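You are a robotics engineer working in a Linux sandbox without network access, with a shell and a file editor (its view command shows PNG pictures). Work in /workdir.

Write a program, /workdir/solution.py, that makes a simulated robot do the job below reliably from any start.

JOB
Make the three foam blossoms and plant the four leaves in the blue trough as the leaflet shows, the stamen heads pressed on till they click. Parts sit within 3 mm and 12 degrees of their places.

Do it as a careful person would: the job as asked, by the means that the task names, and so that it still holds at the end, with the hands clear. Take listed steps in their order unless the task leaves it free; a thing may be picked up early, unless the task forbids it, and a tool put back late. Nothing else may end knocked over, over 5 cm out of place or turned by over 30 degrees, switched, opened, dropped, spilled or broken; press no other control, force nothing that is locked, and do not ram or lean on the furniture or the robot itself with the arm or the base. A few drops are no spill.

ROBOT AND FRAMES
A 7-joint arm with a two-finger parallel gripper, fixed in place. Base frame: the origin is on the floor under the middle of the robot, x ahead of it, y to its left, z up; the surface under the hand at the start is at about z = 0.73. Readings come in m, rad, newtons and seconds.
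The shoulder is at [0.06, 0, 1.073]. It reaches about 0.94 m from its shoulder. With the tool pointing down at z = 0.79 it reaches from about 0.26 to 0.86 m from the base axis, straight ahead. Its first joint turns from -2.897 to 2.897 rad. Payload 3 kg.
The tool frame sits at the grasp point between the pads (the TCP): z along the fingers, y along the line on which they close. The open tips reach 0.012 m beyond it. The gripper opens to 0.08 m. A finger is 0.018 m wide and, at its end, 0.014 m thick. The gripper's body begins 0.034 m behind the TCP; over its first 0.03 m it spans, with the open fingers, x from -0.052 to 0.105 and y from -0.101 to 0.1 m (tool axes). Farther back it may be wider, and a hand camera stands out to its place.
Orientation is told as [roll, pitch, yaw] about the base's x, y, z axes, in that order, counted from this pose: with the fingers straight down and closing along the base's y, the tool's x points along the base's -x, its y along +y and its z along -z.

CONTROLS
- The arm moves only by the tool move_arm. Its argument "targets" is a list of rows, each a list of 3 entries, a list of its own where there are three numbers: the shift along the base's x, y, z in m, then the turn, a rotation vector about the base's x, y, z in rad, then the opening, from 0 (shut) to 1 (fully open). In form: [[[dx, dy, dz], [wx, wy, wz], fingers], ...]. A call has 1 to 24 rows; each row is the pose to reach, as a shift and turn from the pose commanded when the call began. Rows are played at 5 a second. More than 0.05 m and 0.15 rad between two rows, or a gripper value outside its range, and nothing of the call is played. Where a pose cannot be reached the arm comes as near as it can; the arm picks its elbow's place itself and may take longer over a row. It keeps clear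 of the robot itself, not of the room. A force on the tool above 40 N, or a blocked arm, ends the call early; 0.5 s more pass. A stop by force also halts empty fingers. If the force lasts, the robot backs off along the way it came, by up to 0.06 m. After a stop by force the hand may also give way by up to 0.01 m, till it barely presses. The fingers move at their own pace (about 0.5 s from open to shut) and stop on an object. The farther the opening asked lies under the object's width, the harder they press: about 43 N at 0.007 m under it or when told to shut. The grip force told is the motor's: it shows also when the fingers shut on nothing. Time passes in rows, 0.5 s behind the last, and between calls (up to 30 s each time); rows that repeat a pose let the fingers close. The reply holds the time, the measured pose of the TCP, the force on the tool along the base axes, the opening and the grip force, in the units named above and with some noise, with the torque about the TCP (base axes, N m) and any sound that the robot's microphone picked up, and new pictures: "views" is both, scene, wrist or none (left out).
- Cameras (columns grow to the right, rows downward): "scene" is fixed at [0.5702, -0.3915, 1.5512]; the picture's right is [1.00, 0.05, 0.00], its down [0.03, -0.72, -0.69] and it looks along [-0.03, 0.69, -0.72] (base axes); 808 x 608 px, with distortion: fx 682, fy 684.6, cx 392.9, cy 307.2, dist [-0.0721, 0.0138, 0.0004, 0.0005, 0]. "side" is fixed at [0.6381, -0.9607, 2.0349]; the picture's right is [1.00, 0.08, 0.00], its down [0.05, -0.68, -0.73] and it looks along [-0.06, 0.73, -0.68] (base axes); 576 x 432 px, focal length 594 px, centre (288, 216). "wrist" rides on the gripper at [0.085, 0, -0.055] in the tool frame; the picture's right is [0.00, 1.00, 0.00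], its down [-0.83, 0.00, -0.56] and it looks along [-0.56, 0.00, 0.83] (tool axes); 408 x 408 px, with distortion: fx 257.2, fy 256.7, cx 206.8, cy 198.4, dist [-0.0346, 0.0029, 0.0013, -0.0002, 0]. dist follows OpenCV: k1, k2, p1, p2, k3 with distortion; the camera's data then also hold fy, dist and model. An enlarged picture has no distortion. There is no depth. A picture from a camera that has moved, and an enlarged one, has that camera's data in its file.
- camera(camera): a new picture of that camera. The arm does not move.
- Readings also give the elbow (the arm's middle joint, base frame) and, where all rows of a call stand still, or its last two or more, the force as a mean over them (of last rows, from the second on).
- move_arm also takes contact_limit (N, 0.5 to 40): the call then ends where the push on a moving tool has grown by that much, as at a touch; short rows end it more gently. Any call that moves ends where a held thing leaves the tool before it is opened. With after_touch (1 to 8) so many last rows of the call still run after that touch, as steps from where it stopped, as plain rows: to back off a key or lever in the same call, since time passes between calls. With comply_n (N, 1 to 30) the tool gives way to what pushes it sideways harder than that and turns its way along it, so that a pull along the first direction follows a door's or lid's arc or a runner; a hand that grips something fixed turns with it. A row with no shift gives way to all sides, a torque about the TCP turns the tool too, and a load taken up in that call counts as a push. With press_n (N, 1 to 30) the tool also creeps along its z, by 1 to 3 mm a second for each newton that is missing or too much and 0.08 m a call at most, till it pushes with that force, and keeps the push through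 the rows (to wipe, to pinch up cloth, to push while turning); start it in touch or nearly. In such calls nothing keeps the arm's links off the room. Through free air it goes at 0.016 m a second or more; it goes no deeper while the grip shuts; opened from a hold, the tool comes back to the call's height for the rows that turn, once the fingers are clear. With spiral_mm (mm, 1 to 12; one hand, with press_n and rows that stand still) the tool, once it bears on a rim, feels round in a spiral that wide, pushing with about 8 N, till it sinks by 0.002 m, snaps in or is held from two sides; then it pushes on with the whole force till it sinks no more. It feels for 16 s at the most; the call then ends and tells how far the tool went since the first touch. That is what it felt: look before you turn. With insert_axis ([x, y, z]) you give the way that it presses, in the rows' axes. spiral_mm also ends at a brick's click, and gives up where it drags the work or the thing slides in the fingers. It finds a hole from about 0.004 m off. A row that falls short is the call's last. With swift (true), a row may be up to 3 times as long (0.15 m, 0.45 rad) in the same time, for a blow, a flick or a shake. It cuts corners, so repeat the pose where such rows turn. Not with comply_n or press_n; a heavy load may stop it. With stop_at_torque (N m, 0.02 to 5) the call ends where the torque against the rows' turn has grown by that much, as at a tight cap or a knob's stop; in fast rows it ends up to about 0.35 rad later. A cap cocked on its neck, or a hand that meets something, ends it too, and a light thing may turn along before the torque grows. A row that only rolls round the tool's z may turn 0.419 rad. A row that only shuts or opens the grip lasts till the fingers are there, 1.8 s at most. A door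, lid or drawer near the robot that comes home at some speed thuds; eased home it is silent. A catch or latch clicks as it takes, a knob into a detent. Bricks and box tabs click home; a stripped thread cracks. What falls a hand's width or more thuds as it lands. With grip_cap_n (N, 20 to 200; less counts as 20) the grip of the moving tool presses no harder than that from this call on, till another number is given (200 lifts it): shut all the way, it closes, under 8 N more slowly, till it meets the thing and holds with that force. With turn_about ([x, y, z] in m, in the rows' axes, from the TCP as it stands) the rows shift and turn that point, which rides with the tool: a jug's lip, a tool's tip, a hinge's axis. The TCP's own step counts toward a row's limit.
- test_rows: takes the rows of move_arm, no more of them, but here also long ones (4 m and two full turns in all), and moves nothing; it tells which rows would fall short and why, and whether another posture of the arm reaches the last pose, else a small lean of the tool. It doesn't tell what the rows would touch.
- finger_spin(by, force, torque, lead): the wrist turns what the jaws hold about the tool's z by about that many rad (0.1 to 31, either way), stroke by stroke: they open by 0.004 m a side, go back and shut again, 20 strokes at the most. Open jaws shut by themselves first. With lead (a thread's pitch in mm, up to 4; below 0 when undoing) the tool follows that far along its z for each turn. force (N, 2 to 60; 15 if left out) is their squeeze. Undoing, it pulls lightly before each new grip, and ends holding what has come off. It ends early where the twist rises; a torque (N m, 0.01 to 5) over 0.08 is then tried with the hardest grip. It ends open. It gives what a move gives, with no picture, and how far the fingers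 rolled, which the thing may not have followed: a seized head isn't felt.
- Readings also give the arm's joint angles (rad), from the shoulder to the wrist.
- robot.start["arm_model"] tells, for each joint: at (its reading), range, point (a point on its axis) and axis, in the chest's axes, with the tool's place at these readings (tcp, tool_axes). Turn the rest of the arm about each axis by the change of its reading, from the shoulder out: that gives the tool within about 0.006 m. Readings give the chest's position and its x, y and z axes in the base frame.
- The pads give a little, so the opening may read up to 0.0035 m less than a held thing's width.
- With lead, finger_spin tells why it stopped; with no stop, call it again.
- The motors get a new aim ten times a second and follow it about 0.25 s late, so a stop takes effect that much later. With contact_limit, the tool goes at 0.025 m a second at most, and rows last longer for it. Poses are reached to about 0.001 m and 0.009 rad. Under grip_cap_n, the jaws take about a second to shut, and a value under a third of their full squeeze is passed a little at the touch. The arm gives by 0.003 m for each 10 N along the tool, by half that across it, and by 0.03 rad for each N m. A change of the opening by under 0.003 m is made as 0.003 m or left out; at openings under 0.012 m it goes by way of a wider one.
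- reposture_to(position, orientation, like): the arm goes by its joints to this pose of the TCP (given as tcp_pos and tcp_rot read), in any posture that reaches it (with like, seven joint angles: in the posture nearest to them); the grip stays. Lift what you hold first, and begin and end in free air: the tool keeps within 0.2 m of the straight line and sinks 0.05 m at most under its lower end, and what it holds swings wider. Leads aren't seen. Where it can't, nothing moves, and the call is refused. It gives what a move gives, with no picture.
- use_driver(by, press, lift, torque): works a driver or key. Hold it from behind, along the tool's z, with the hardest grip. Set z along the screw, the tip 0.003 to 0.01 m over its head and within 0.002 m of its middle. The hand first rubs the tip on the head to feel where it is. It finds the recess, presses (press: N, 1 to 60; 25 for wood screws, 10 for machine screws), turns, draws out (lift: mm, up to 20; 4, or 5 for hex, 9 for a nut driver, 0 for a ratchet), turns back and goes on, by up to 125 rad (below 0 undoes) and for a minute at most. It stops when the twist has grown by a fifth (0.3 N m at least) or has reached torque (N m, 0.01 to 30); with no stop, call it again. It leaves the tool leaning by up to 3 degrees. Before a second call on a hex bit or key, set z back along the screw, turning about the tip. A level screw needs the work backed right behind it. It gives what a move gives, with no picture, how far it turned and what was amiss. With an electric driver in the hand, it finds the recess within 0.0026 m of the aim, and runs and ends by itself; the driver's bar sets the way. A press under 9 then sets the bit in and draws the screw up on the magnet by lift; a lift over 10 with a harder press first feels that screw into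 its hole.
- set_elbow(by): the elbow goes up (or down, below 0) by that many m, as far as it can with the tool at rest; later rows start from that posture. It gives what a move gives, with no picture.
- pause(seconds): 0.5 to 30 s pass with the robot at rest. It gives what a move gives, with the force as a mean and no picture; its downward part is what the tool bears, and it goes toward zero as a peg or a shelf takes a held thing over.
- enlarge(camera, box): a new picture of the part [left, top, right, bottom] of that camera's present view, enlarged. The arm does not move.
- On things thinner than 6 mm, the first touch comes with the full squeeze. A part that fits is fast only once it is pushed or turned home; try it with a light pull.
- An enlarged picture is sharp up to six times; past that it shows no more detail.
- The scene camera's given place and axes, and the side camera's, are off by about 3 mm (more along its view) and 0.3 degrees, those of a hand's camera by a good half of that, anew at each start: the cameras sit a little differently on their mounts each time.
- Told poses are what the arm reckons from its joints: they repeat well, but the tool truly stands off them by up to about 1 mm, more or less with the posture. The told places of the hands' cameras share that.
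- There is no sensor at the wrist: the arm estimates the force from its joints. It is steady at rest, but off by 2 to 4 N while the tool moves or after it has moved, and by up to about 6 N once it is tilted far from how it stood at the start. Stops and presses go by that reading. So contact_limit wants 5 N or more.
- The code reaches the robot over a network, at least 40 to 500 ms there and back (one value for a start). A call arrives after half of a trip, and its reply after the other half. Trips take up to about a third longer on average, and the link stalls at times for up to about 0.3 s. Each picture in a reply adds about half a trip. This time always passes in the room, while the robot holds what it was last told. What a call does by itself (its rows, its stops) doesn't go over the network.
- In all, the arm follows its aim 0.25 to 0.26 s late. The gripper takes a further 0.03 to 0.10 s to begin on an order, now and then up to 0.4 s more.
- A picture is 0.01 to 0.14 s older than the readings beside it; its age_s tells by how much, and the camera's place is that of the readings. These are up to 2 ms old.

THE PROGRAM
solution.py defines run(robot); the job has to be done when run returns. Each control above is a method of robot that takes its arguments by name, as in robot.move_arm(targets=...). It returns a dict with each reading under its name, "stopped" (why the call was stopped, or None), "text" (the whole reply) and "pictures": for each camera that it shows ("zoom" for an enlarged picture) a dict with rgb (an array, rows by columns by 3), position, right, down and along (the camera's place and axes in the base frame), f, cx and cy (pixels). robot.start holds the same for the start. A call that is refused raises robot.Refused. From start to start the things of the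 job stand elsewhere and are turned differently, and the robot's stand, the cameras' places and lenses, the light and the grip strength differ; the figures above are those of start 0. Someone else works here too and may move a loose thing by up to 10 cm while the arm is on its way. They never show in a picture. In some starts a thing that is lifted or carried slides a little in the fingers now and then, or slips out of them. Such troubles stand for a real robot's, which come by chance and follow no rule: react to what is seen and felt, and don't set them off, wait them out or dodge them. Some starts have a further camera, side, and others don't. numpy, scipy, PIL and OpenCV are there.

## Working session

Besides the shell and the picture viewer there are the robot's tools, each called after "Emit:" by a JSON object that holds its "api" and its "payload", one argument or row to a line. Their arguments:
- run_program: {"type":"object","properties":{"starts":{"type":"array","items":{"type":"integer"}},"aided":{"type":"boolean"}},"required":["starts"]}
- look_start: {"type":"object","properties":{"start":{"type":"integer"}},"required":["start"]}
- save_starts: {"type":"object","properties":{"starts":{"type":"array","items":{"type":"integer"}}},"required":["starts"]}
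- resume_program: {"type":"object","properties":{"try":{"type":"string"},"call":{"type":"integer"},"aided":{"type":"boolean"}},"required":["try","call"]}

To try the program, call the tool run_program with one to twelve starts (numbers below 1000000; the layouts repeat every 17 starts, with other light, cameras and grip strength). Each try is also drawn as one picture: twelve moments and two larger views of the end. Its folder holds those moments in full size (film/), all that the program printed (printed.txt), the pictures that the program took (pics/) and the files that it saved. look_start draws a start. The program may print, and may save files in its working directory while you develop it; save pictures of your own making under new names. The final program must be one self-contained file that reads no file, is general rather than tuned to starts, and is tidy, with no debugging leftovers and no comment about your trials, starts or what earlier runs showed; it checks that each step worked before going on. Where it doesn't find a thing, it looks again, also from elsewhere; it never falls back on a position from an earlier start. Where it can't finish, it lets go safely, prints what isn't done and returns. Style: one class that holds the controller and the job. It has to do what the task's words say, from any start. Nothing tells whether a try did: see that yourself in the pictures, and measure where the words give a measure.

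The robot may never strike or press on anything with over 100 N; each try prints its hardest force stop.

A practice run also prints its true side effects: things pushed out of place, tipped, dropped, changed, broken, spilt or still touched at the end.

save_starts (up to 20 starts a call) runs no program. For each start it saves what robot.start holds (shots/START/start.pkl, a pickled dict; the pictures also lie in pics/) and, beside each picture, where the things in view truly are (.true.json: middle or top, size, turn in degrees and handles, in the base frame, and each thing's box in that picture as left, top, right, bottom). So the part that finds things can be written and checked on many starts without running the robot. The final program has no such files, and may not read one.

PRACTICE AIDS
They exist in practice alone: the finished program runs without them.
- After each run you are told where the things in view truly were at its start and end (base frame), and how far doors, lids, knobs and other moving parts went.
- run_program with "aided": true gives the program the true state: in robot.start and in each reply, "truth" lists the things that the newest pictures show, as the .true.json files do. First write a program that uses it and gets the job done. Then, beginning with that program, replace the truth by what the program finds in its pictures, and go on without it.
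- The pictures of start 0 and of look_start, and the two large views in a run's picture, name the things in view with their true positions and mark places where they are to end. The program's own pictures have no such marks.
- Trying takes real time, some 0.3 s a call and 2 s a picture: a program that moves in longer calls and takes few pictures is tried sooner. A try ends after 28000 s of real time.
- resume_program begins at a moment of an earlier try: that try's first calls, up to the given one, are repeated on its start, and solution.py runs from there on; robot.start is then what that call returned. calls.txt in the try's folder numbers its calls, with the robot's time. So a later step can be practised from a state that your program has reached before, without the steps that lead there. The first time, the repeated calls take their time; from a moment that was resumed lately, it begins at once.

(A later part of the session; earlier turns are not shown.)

```bash
cd /workdir && ls && wc -l src/*.py && cat t2.py
```

```text
__pycache__
b.sh
base.py
chk1.py
chk10.py
chk11.py
chk12.py
chk13.py
chk14.py
chk15.py
chk16.py
chk17.py
chk18.py
chk19.py
chk2.py
chk20.py
chk21.py
chk22.py
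chk23.py
chk24.py
chk25.py
chk26.py
chk27.py
chk3.py
chk4.py
chk5.py
chk6.py
chk7.py
chk8.py
chk9.py
dbg.py
dev.py
ed1.py
ed2.py
ed3.py
ed4.py
ed5.py
ed6.py
ev.sh
fit2.py
fit3.py
fit4.py
fit5.py
fit6.py
fit_trough.py
hand1.py
hd1.py
hd2.py
last.sh
layouts.pkl
lg.sh
mem.py
mk.py
mont.py
off.py
off2.py
off3.py
off4.py
off5.py
pics
q1.py
runs
seg.sh
shapes.pkl
shapes2.pkl
shots
solution.py
src
src_032
src_033
src_037
st.py
start0
sub.py
t1.py
t2.py
tl.py
trough0.pkl
trough1.pkl
troughs.pkl
v
vw1.py
which
xbase.py
   142 src/a_geom.py
    68 src/b_kit.py
   114 src/c_view.py
    63 src/d_fit.py
    74 src/e_find.py
    68 src/f_arm.py
   138 src/g_room.py
    62 src/h_parts.py
   226 src/i_search.py
   296 src/j_grasp.py
   298 src/p_ctrl.py
    94 src/q_job.py
   300 src/r_hand.py
     4 src/z_run.py
  1947 total
def run(robot):
    f=fresh(robot); out=[]; old=Florist.snap
    def snap(self,*a):
        v=old(self,*a); out.append(dict(view=pack(v),q=self.posture.copy(),bias=self.bias.copy(),tool=self.world@self.tool,chest=(self.reply['chest position'],self.reply['chest axes']))); return v
    Florist.snap=snap
    view=make_view(robot.camera(camera='scene')['pictures']['scene']); best=spotted_trough(view,np.eye(4))
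    W=levelled(best.pose,SOIL_HEIGHT); ok=f.measure_trough(W); log(ok,f.world,f.mount)
    for k in range(14):
        lean,deg=f.random.choice([0,25,50,65]),f.random.random()*360
        try: f.look(np.array([f.random.uniform(-.11,.11),0,.02]),.09,.18,pointing=unit(bearing(deg)*np.tan(np.radians(lean))-UP))
        except Trouble: pass
    f.robot.pause(seconds=2); f.snap(np.zeros(3),.09)
    save(f); pickle.dump((W,out),open('out.pkl','wb'))
```

```bash
cd /workdir && cat src/a_geom.py src/b_kit.py src/c_view.py src/d_fit.py
```

```text
"""Builds the foam blossom kit: leaves, calyxes, petal layers and stamen heads, in the leaflet's order."""
import re
from contextlib import suppress
from types import SimpleNamespace as Record

import cv2
import numpy as np
from scipy.ndimage import distance_transform_edt
from scipy.spatial import cKDTree
from scipy.spatial.transform import Rotation

MM = 0.001
UP = np.array([0.0, 0.0, 1.0])


# ---------------------------------------------------------------- poses (4 x 4 matrices)

def unit(v):
    v = np.asarray(v, float)
    return v / np.maximum(np.linalg.norm(v, axis=-1, keepdims=True), 1e-12)


def pose(position=(0, 0, 0), axes=np.eye(3)):
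    T = np.eye(4)
    T[:3, :3], T[:3, 3] = axes, position
    return T


def turn(vector):
    return pose(axes=cv2.Rodrigues(np.asarray(vector, float))[0])


def spin(degrees):
    return turn(UP * np.radians(degrees))


def shifted(T, shift):
    return pose(shift) @ T


def nudged(T, step, pivot=(0, 0, 0)):
    """T shifted by step[:3] and turned by step[3:6], in the outer frame, about a pivot of its own."""
    return pose(apply(T, pivot) + step[:3], turn(step[3:6])[:3, :3] @ T[:3, :3]) @ inverse(pose(pivot))


def inverse(T):
    return np.linalg.inv(T)


def apply(T, points):
    return np.asarray(points, float) @ T[:3, :3].T + T[:3, 3]


def rotation_between(A, B):
    return Rotation.from_matrix(B[:3, :3] @ A[:3, :3].T).as_rotvec()


def distance(A, B):
    return float(np.linalg.norm(A[:3, 3] - B[:3, 3]))


def angle(a, b):
    return float(np.degrees(np.arccos(np.clip(unit(a) @ unit(b), -1, 1))))


def heading(v):
    return float(np.degrees(np.arctan2(v[1], v[0])))


def bearing(degrees):
    return np.array([np.cos(np.radians(degrees)), np.sin(np.radians(degrees)), 0.0])


def levelled(T, height):
    """T set upright at that height."""
    return pose(np.r_[T[:2, 3], height]) @ spin(heading(T[:3, 0]))


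def wrapped(degrees, period=360.0):
    return (degrees + period / 2) % period - period / 2


def frame(z, x):
    """Axes with the given z, and x as near to the given one as can be."""
    z = unit(z)
    y = unit(np.cross(z, x))
    return np.column_stack([np.cross(y, z), y, z])


# ---------------------------------------------------------------- meshes (built in mm)

def grid_faces(rows, columns, closed):
    i, j = np.meshgrid(np.arange(rows - 1), np.arange(columns - (not closed)), indexing="ij")
    a, b = (i * columns + j).ravel(), (i * columns + (j + 1) % columns).ravel()
    return np.concatenate([np.column_stack([a, b, b + columns]), np.column_stack([a, b + columns, a + columns])])


def surface(points, closed=False):
    points = np.asarray(points, float)
    return points.reshape(-1, 3), grid_faces(*points.shape[:2], closed)


def lathe(profile, at=(0, 0), sides=20):
    """The solid of revolution of (radius, height) pairs."""
    a = np.linspace(0, 2 * np.pi, sides, endpoint=False)
    rings = [np.column_stack([at[0] + max(r, 0.01) * np.cos(a), at[1] + max(r, 0.01) * np.sin(a), z + 0 * a])
             for r, z in profile]
    return surface(rings, closed=True)


def spread_out(points, count):
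    """So many of the points, as far apart as may be."""
    chosen, apart = [], np.linalg.norm(points - points.mean(0), axis=1) + 1
    for _ in range(count):
        chosen.append(points[apart.argmax()])
        apart = np.minimum(apart, np.linalg.norm(points - chosen[-1], axis=1))
    return np.array(chosen)


def mesh(pieces, spacing, crease=35):
    """Joins pieces, and lays sample points along all edges that could show as a contour."""
    starts = np.cumsum([0] + [len(v) for v, _ in pieces])
    vertices = np.concatenate([v for v, _ in pieces]) * MM
    faces = np.concatenate([f + s for (_, f), s in zip(pieces, starts)])
    corners = vertices[faces]
    normals = unit(np.cross(corners[:, 1] - corners[:, 0], corners[:, 2] - corners[:, 0]) * 1e9)
    sides = {}
    for index, face in enumerate(faces):
        for k in range(3):
            sides.setdefault(tuple(sorted((face[k], face[k - 1]))), []).append(index)
    ends, beside = np.array(list(sides)), np.array([(f[0], f[-1]) for f in sides.values()])
    bend = np.sum(normals[beside[:, 0]] * normals[beside[:, 1]], 1)
    sharp = (beside[:, 0] == beside[:, 1]) | (bend < np.cos(np.radians(crease)))
    length = np.linalg.norm(vertices[ends[:, 1]] - vertices[ends[:, 0]], axis=1) / MM
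    count = np.ceil(length / spacing).astype(int) * (length > 0.1) * (sharp | (bend < 0.99999))
    edge = np.repeat(np.arange(len(ends)), count)
    share = np.concatenate([(np.arange(n) + 0.5) / n for n in count if n])[:, None]
    first, second = vertices[ends[edge, 0]], vertices[ends[edge, 1]]
    points = first + (second - first) * share
    return Record(vertices=vertices, faces=faces, normals=normals, points=points, tangents=unit(second - first),
                  beside=beside[edge], sharp=sharp[edge], hull=spread_out(points, 120),
                  middle=(vertices.min(0) + vertices.max(0)) / 2)


# ---------------------------------------------------------------- the kit (mm)
# The trough's frame: origin in the middle of the soil, x along it to the right, y towards the leaflet.

HOLES = ((-125, -30), (-45, -30), (45, -30), (125, -30))
LEAF_HEADINGS = (-145, -105, -75, -35)
STEMS = ((-95, 22, 30), (0, 22, 48), (95, 22, 30))
PIN_LENGTH, LEAF_PIN, SHANK = 40.3, 16 * MM, 12 * MM
LAYERS = ("calyx", "large", "medium", "small")
NAMES = dict(leaf="leaf", calyx="calyx", large="large petal layer", medium="medium petal layer",
             small="small petal layer", head="stamen head")
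LAYER_HEADINGS = dict(calyx=0, large=0, medium=36, small=0)
HUBS = dict(calyx=(7.55, 11.8), large=(6.2, 7.2), medium=(6.2, 7.2), small=(6.2, 7.2))
# A blade: its thickness, its cupping, and along its rib the radius, the height and the half width.
BLADES = dict(
    calyx=(0.6, 0.19, [(5.3, 9.7, 3.5), (7.1, 9.8, 4.5), (8.9, 9.7, 4.7), (11.2, 9.4, 4.0), (13.6, 9.0, 2.7),
                       (15.3, 8.6, 1.5), (16.5, 8.3, 0.6), (17.1, 8.1, 0.1)]),
    large=(0.95, 0.1, [(5.0, 1.3, 2.5), (9.3, 1.3, 6.5), (13.6, 1.8, 8.3), (19.2, 3.2, 10.1), (24.4, 5.8, 10.6),
                       (27.6, 8.7, 8.4), (29.3, 11.1, 5.0), (30.0, 12.3, 0.6)]),
    medium=(0.95, 0.1, [(3.9, 0.9, 2.5), (8.0, 1.2, 5.3), (12.0, 1.9, 7.0), (17.1, 3.7, 8.8), (21.4, 6.9, 8.8),
                        (23.7, 10.3, 6.7), (24.5, 12.9, 4.1), (24.6, 14.2, 0.6)]),
    small=(0.95, 0.12, [(3.6, 1.1, 2.0), (7.2, 1.1, 4.3), (10.8, 2.0, 5.8), (15.0, 4.5, 7.3), (18.1, 8.2, 6.9),
                        (19.6, 11.5, 5.1), (20.0, 14.0, 3.2), (20.1, 15.2, 0.4)]),
    leaf=(0.8, 0.16, [(1.1, 9.5, 2.5), (8.3, 14.1, 9.1), (15.9, 17.8, 12.9), (26.6, 21.6, 13.6), (37.7, 23.8, 10.2),
                      (46.2, 24.4, 5.9), (51.9, 24.2, 2.3), (54.7, 24.0, 0.3)]))


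def blade(kind, degrees=0):
    thickness, cupping, stations = BLADES[kind]
    radius, height, half = np.array(stations).T[:, :, None]
    slope = np.arctan2(np.gradient(height, axis=0), np.gradient(radius, axis=0))
    across = np.array([-1, -0.5, 0, 0.5, 1, 1, 0.5, 0, -0.5, -1])
    lift = cupping * half * across ** 2 + np.repeat([0.5, -0.5], 5) * thickness
    points = np.dstack([radius - np.sin(slope) * lift, half * across, height + np.cos(slope) * lift])
    return surface(apply(spin(degrees), points), closed=True)


def part_mesh(kind):
    if kind == "leaf":
        return mesh([lathe([(0, -16), (1.55, -16), (3, -14), (3, 0), (6, 0), (6, 17), (4, 20), (0, 20)], sides=16),
                     blade(kind)], 1.5)
    if kind == "head":
        return mesh([lathe([(2.2, 1), (3.2, 0), (5.6, 0), (6.1, 0.5), (6.1, 8.1), (6, 8.1), (5.6, 10.9), (4.9, 10.9),
                            (7.7, 21), (7.1, 22.2), (3.6, 23.6), (0, 24.4)])], 1.0)
    radius, height = HUBS[kind]
    hub = lathe([(2.18, 0), (radius, 0), (radius, height), (2.18, height), (2.18, 0)])
    return mesh([hub] + [blade(kind, 72 * k) for k in range(5)], 1.5)


def trough_mesh():
    def outline(length, width, radius, z):
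        return [(sx * (length - radius) + radius * np.cos(a), sy * (width - radius) + radius * np.sin(a), z)
                for k, (sx, sy) in enumerate([(1, 1), (-1, 1), (-1, -1), (1, -1)])
                for a in (np.linspace(0, 1, 5) + k) * np.pi / 2]
    pieces = [surface([outline(147, 50, 12, -40), outline(147, 50, 12, 0), outline(142.8, 45.8, 7.9, 0)], closed=True),
              surface([outline(142.8, 45.8, 7.9, -0.01), outline(0.04, 0.04, 0.02, -0.01)], closed=True)]
    pieces += [lathe([(5.25, 0), (3.2, 0)], hole, 16) for hole in HOLES]
    return mesh(pieces + stem_pieces(), 3)


def stem_pieces():
    return [lathe([(2.9, 0), (2.9, z - 5), (5.6, z), (1.75, z), (1.75, z + PIN_LENGTH - 2), (0.4, z + PIN_LENGTH)],
                  (x, y), 12) for x, y, z in STEMS]


MODELS = {kind: part_mesh(kind) for kind in LAYERS + ("leaf", "head")}
MODELS.update(trough=trough_mesh(), stems=mesh(stem_pieces(), 1))


# ---------------------------------------------------------------- pictures

def make_view(picture):
    """A picture as a pinhole view, with its colours in Lab."""
    rgb = np.ascontiguousarray(picture["rgb"])
    focal = np.array([picture["f"], picture.get("fy", picture["f"])], float)
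    centre = np.array([picture["cx"], picture["cy"]], float) - 0.5
    if "dist" in picture:
        matrix = np.array([[focal[0], 0, centre[0]], [0, focal[1], centre[1]], [0, 0, 1]])
        maps = cv2.initUndistortRectifyMap(matrix, np.array(picture["dist"], float), None, matrix,
                                           rgb.shape[1::-1], cv2.CV_32FC1)
        rgb = cv2.remap(rgb, *maps, cv2.INTER_CUBIC, borderMode=cv2.BORDER_REPLICATE)
    axes = Rotation.from_matrix(np.column_stack([picture[k] for k in ("right", "down", "along")])).as_matrix()
    told = pose(picture["position"], axes)
    lab = cv2.cvtColor(cv2.GaussianBlur(rgb.astype(np.float32) / 255, (0, 0), 0.7), cv2.COLOR_RGB2Lab)
    return Record(rgb=rgb, lab=lab, focal=focal, centre=centre, told=told, eye=told, size=np.array(rgb.shape[1::-1]),
                  screens=[], depth=np.full(rgb.shape[:2], 9, np.float32))


def pixels(view, points, eye=None):
    eye = view.eye if eye is None else eye
    local = (np.asarray(points, float) - eye[:3, 3]) @ eye[:3, :3]
    return local[..., :2] / np.maximum(local[..., 2:], 1e-3) * view.focal + view.centre


def rays(view, uv):
    flat = (np.asarray(uv, float) - view.centre) / view.focal
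    return unit(np.concatenate([flat, np.ones_like(flat[..., :1])], -1) @ view.eye[:3, :3].T)


def at_height(view, uv, z):
    ray = rays(view, uv)
    return view.eye[:3, 3] + ray * (z - view.eye[2, 3]) / np.minimum(ray[..., 2:], -1e-3)


def sample(image, uv):
    flat = np.asarray(uv, np.float32).reshape(-1, 2)
    padded = np.resize(flat, (len(flat) // 512 + 1, 512, 2))
    values = cv2.remap(image, padded, None, cv2.INTER_LINEAR, borderMode=cv2.BORDER_REPLICATE)
    return values.reshape(-1, *image.shape[2:])[:len(flat)].reshape(*np.shape(uv)[:-1], *image.shape[2:])


def in_picture(view, uv, margin=2):
    return np.all((uv >= margin) & (uv <= view.size - 1 - margin), -1)


def in_sight(view, points):
    """Whether each point lies in the picture, with no known part and no screen (a pose and boxes) before it."""
    uv = pixels(view, points)
    seen = in_picture(view, uv) & (sample(view.depth, uv) > np.linalg.norm(points - view.eye[:3, 3], axis=-1))
    for T, solids in view.screens:
        seen &= ~screened(apply(inverse(T), view.eye[:3, 3]), apply(inverse(T), points), solids)
    return seen


def silhouette(view, model, T):
    mask = np.zeros(view.rgb.shape[:2], np.uint8)
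    uv = np.clip(pixels(view, apply(T, model.vertices)), -2000, 3000)
    for triangle in np.round(uv[model.faces] * 8).astype(np.int32):
        cv2.fillConvexPoly(mask, triangle, 1, shift=3)
    return mask


def behind(view, parts):
    """The view, told which of these parts shows at each pixel (from 1 on) and how far it is."""
    image = np.full((*view.rgb.shape[:2], 2), (9, 0), np.float32)
    corners = [apply(part.pose, MODELS[part.kind].vertices)[MODELS[part.kind].faces] for part in parts]
    owner = np.repeat(np.arange(len(parts)) + 1.0, [len(each) for each in corners])
    corners = np.concatenate([np.zeros((0, 3, 3))] + corners)
    uv, far = np.clip(pixels(view, corners), -2000, 3000), np.linalg.norm(corners - view.eye[:3, 3], axis=2).max(1)
    shown = np.flatnonzero(in_picture(view, uv, -20).any(1))
    for k in shown[np.argsort(-far[shown])]:
        cv2.fillConvexPoly(image, np.round(uv[k] * 8).astype(np.int32), (far[k], owner[k]), shift=3)
    return Record(**{**vars(view), "depth": cv2.erode(image[..., 0], np.ones((9, 9))), "owner": image[..., 1].astype(int)})


def contour(view, model, T):
    """The model's sample points that show as edges: their numbers, pixels and normals in the picture."""
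    eye = apply(inverse(T), view.eye[:3, 3])
    corners = model.vertices[model.faces] - eye
    facing = np.sum(model.normals * corners[:, 0], 1) < 0
    index = np.flatnonzero(model.sharp | (facing[model.beside[:, 0]] != facing[model.beside[:, 1]]))
    points = apply(T, model.points[index])
    uv, keep = pixels(view, points), in_sight(view, points)
    index, uv = index[keep], uv[keep]
    sight = model.points[index] - eye
    walls = np.cross(corners, np.roll(corners, 1, 1))
    volume = np.sum(walls[:, 0] * corners[:, 1], 1)
    weights = np.einsum("pk,fck->cpf", sight, walls / np.where(np.abs(volume) < 1e-18, 1e-18, volume)[:, None, None],
                        optimize=True)
    nearer = 1 + 0.5 * MM / np.linalg.norm(sight, axis=1, keepdims=True)
    hidden = np.any((weights.min(0) > 1e-4) & (weights.sum(0) > nearer), 1)
    index, uv = index[~hidden], uv[~hidden]
    along = unit(pixels(view, apply(T, model.points[index] + model.tangents[index] * 1e-4)) - uv)
    return index, uv, np.column_stack([along[:, 1], -along[:, 0]])


def nearest_edges(view, uv, normals, reach):
    """How far along each normal the best colour edge lies (pixels), and how strong it is."""
    reach = int(np.ceil(reach))
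    steps = np.arange(-reach - 2, reach + 3)
    line = uv[:, None] + steps[None, :, None] * normals[:, None]
    side = normals[:, None, ::-1] * [1.2, -1.2]
    colours = (sample(view.lab, line - side) + sample(view.lab, line) + sample(view.lab, line + side)) / 3
    slope = np.linalg.norm((colours[:, 2:] - colours[:, :-2]) * [0.7, 1, 1], axis=2)
    middle = slope[:, 1:-1]
    peaks = (middle >= slope[:, :-2]) & (middle >= slope[:, 2:])
    merit = peaks * np.sqrt(middle) * np.exp(-0.5 * (steps[2:-2] / (0.6 * reach)) ** 2)
    best, rows = merit.argmax(1), np.arange(len(uv))
    before, peak, after = slope[rows, best], slope[rows, best + 1], slope[rows, best + 2]
    fraction = 0.5 * (before - after) / np.minimum(before - 2 * peak + after, -1e-6)
    return best - reach + np.clip(fraction, -0.5, 0.5), peak * peaks[rows, best]


# ---------------------------------------------------------------- fitting models to pictures

REACHES, FINE_REACHES = (3, 2, 1.2, 0.7, 0.5), (3, 2, 1.2, 0.7, 0.4, 0.25)


def squashed(T, axis, share):
    """T with the thing squeezed by that share along the axis, about its own origin."""
    return pose(T[:3, 3], (np.eye(3) - share * np.outer(axis, axis)) @ T[:3, :3])


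def edge_equations(view, model, T, reach):
    """For each edge point seen: the point, its pixel's gradient, the miss in pixels and a weight."""
    index, uv, normals = contour(view, model, T)
    points = apply(T, model.points[index])
    if not len(index):
        return points, points, np.zeros(0), np.zeros(0), 1.0
    local = apply(inverse(view.eye), points)
    scaled = normals * view.focal / local[:, 2:]
    gradient = np.column_stack([scaled, -np.sum(scaled * local[:, :2], 1) / local[:, 2]]) @ view.eye[:3, :3].T
    reach = max(2.0, reach * view.focal[0] / np.median(local[:, 2]))
    miss, strength = nearest_edges(view, uv, normals, reach)
    return points, gradient, miss, np.clip((strength - 1) / 8, 0, 1), reach


def robust_step(jacobian, miss, weight, scale, stiffness, offset):
    """Least squares that discounts stray edges, with a pull of offset + step towards nil."""
    step = np.zeros(jacobian.shape[1])
    for widen in (4, 2, 1.4, 1, 1, 1):
        trust = jacobian.T * (weight / (1 + ((miss - jacobian @ step) / (scale * widen)) ** 2))
        step = np.linalg.solve(trust @ jacobian + np.diag(stiffness), trust @ miss - stiffness * offset)
    return step


def refine(model, T, views, reaches=REACHES, shift=5.0, tilt=20.0, twist=20.0, axes=None, pivot=(0, 0, 0),
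           axis=UP, squash=0.0, squash_doubt=1e-5):
    """Moves the model till its contours lie on the pictures' edges, turning it about a pivot of its own. Doubts and
    reaches are in mm and degrees; the shift's doubt may differ along the axes, else across and along the line of sight."""
    doubt, offset = np.r_[np.ones(3) * shift * MM, np.radians([tilt, tilt, twist]), squash_doubt], np.zeros(7)
    if axes is None:
        axes = frame(apply(T, model.middle) - views[0].eye[:3, 3], views[0].eye[:3, 0])
    for reach in reaches:
        rows = []
        for view in views:
            points, gradient, miss, weight, span = edge_equations(view, model, squashed(T, axis, squash), reach * MM)
            jacobian = np.column_stack([gradient @ axes, np.cross(points - apply(T, pivot), gradient),
                                        -(gradient @ axis) * ((points - T[:3, 3]) @ axis)])
            rows.append((jacobian, miss, weight * 0.2, np.full(len(miss), max(0.5, span / 5))))
        step = robust_step(*map(np.concatenate, zip(*rows)), doubt ** -2.0, offset)
        offset += step
        T, squash = nudged(T, np.r_[axes @ step[:3], step[3:6]], pivot), squash + step[6]
    return Record(pose=T, squash=squash, fit=edge_fit(model, squashed(T, axis, squash), views, min(0.7, 1.4 * reaches[-1])))


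def edge_fit(model, T, views, reach=0.7):
    """The share of the model's contour that lies on an edge."""
    hits = []
    for view in views:
        _, _, miss, weight, span = edge_equations(view, model, T, reach * MM)
        hits.append((np.abs(miss) < 0.65 * span) * np.minimum(1, 3 * weight))
    hits = np.concatenate(hits)
    return float(hits.sum() / max(len(hits), 30))
```

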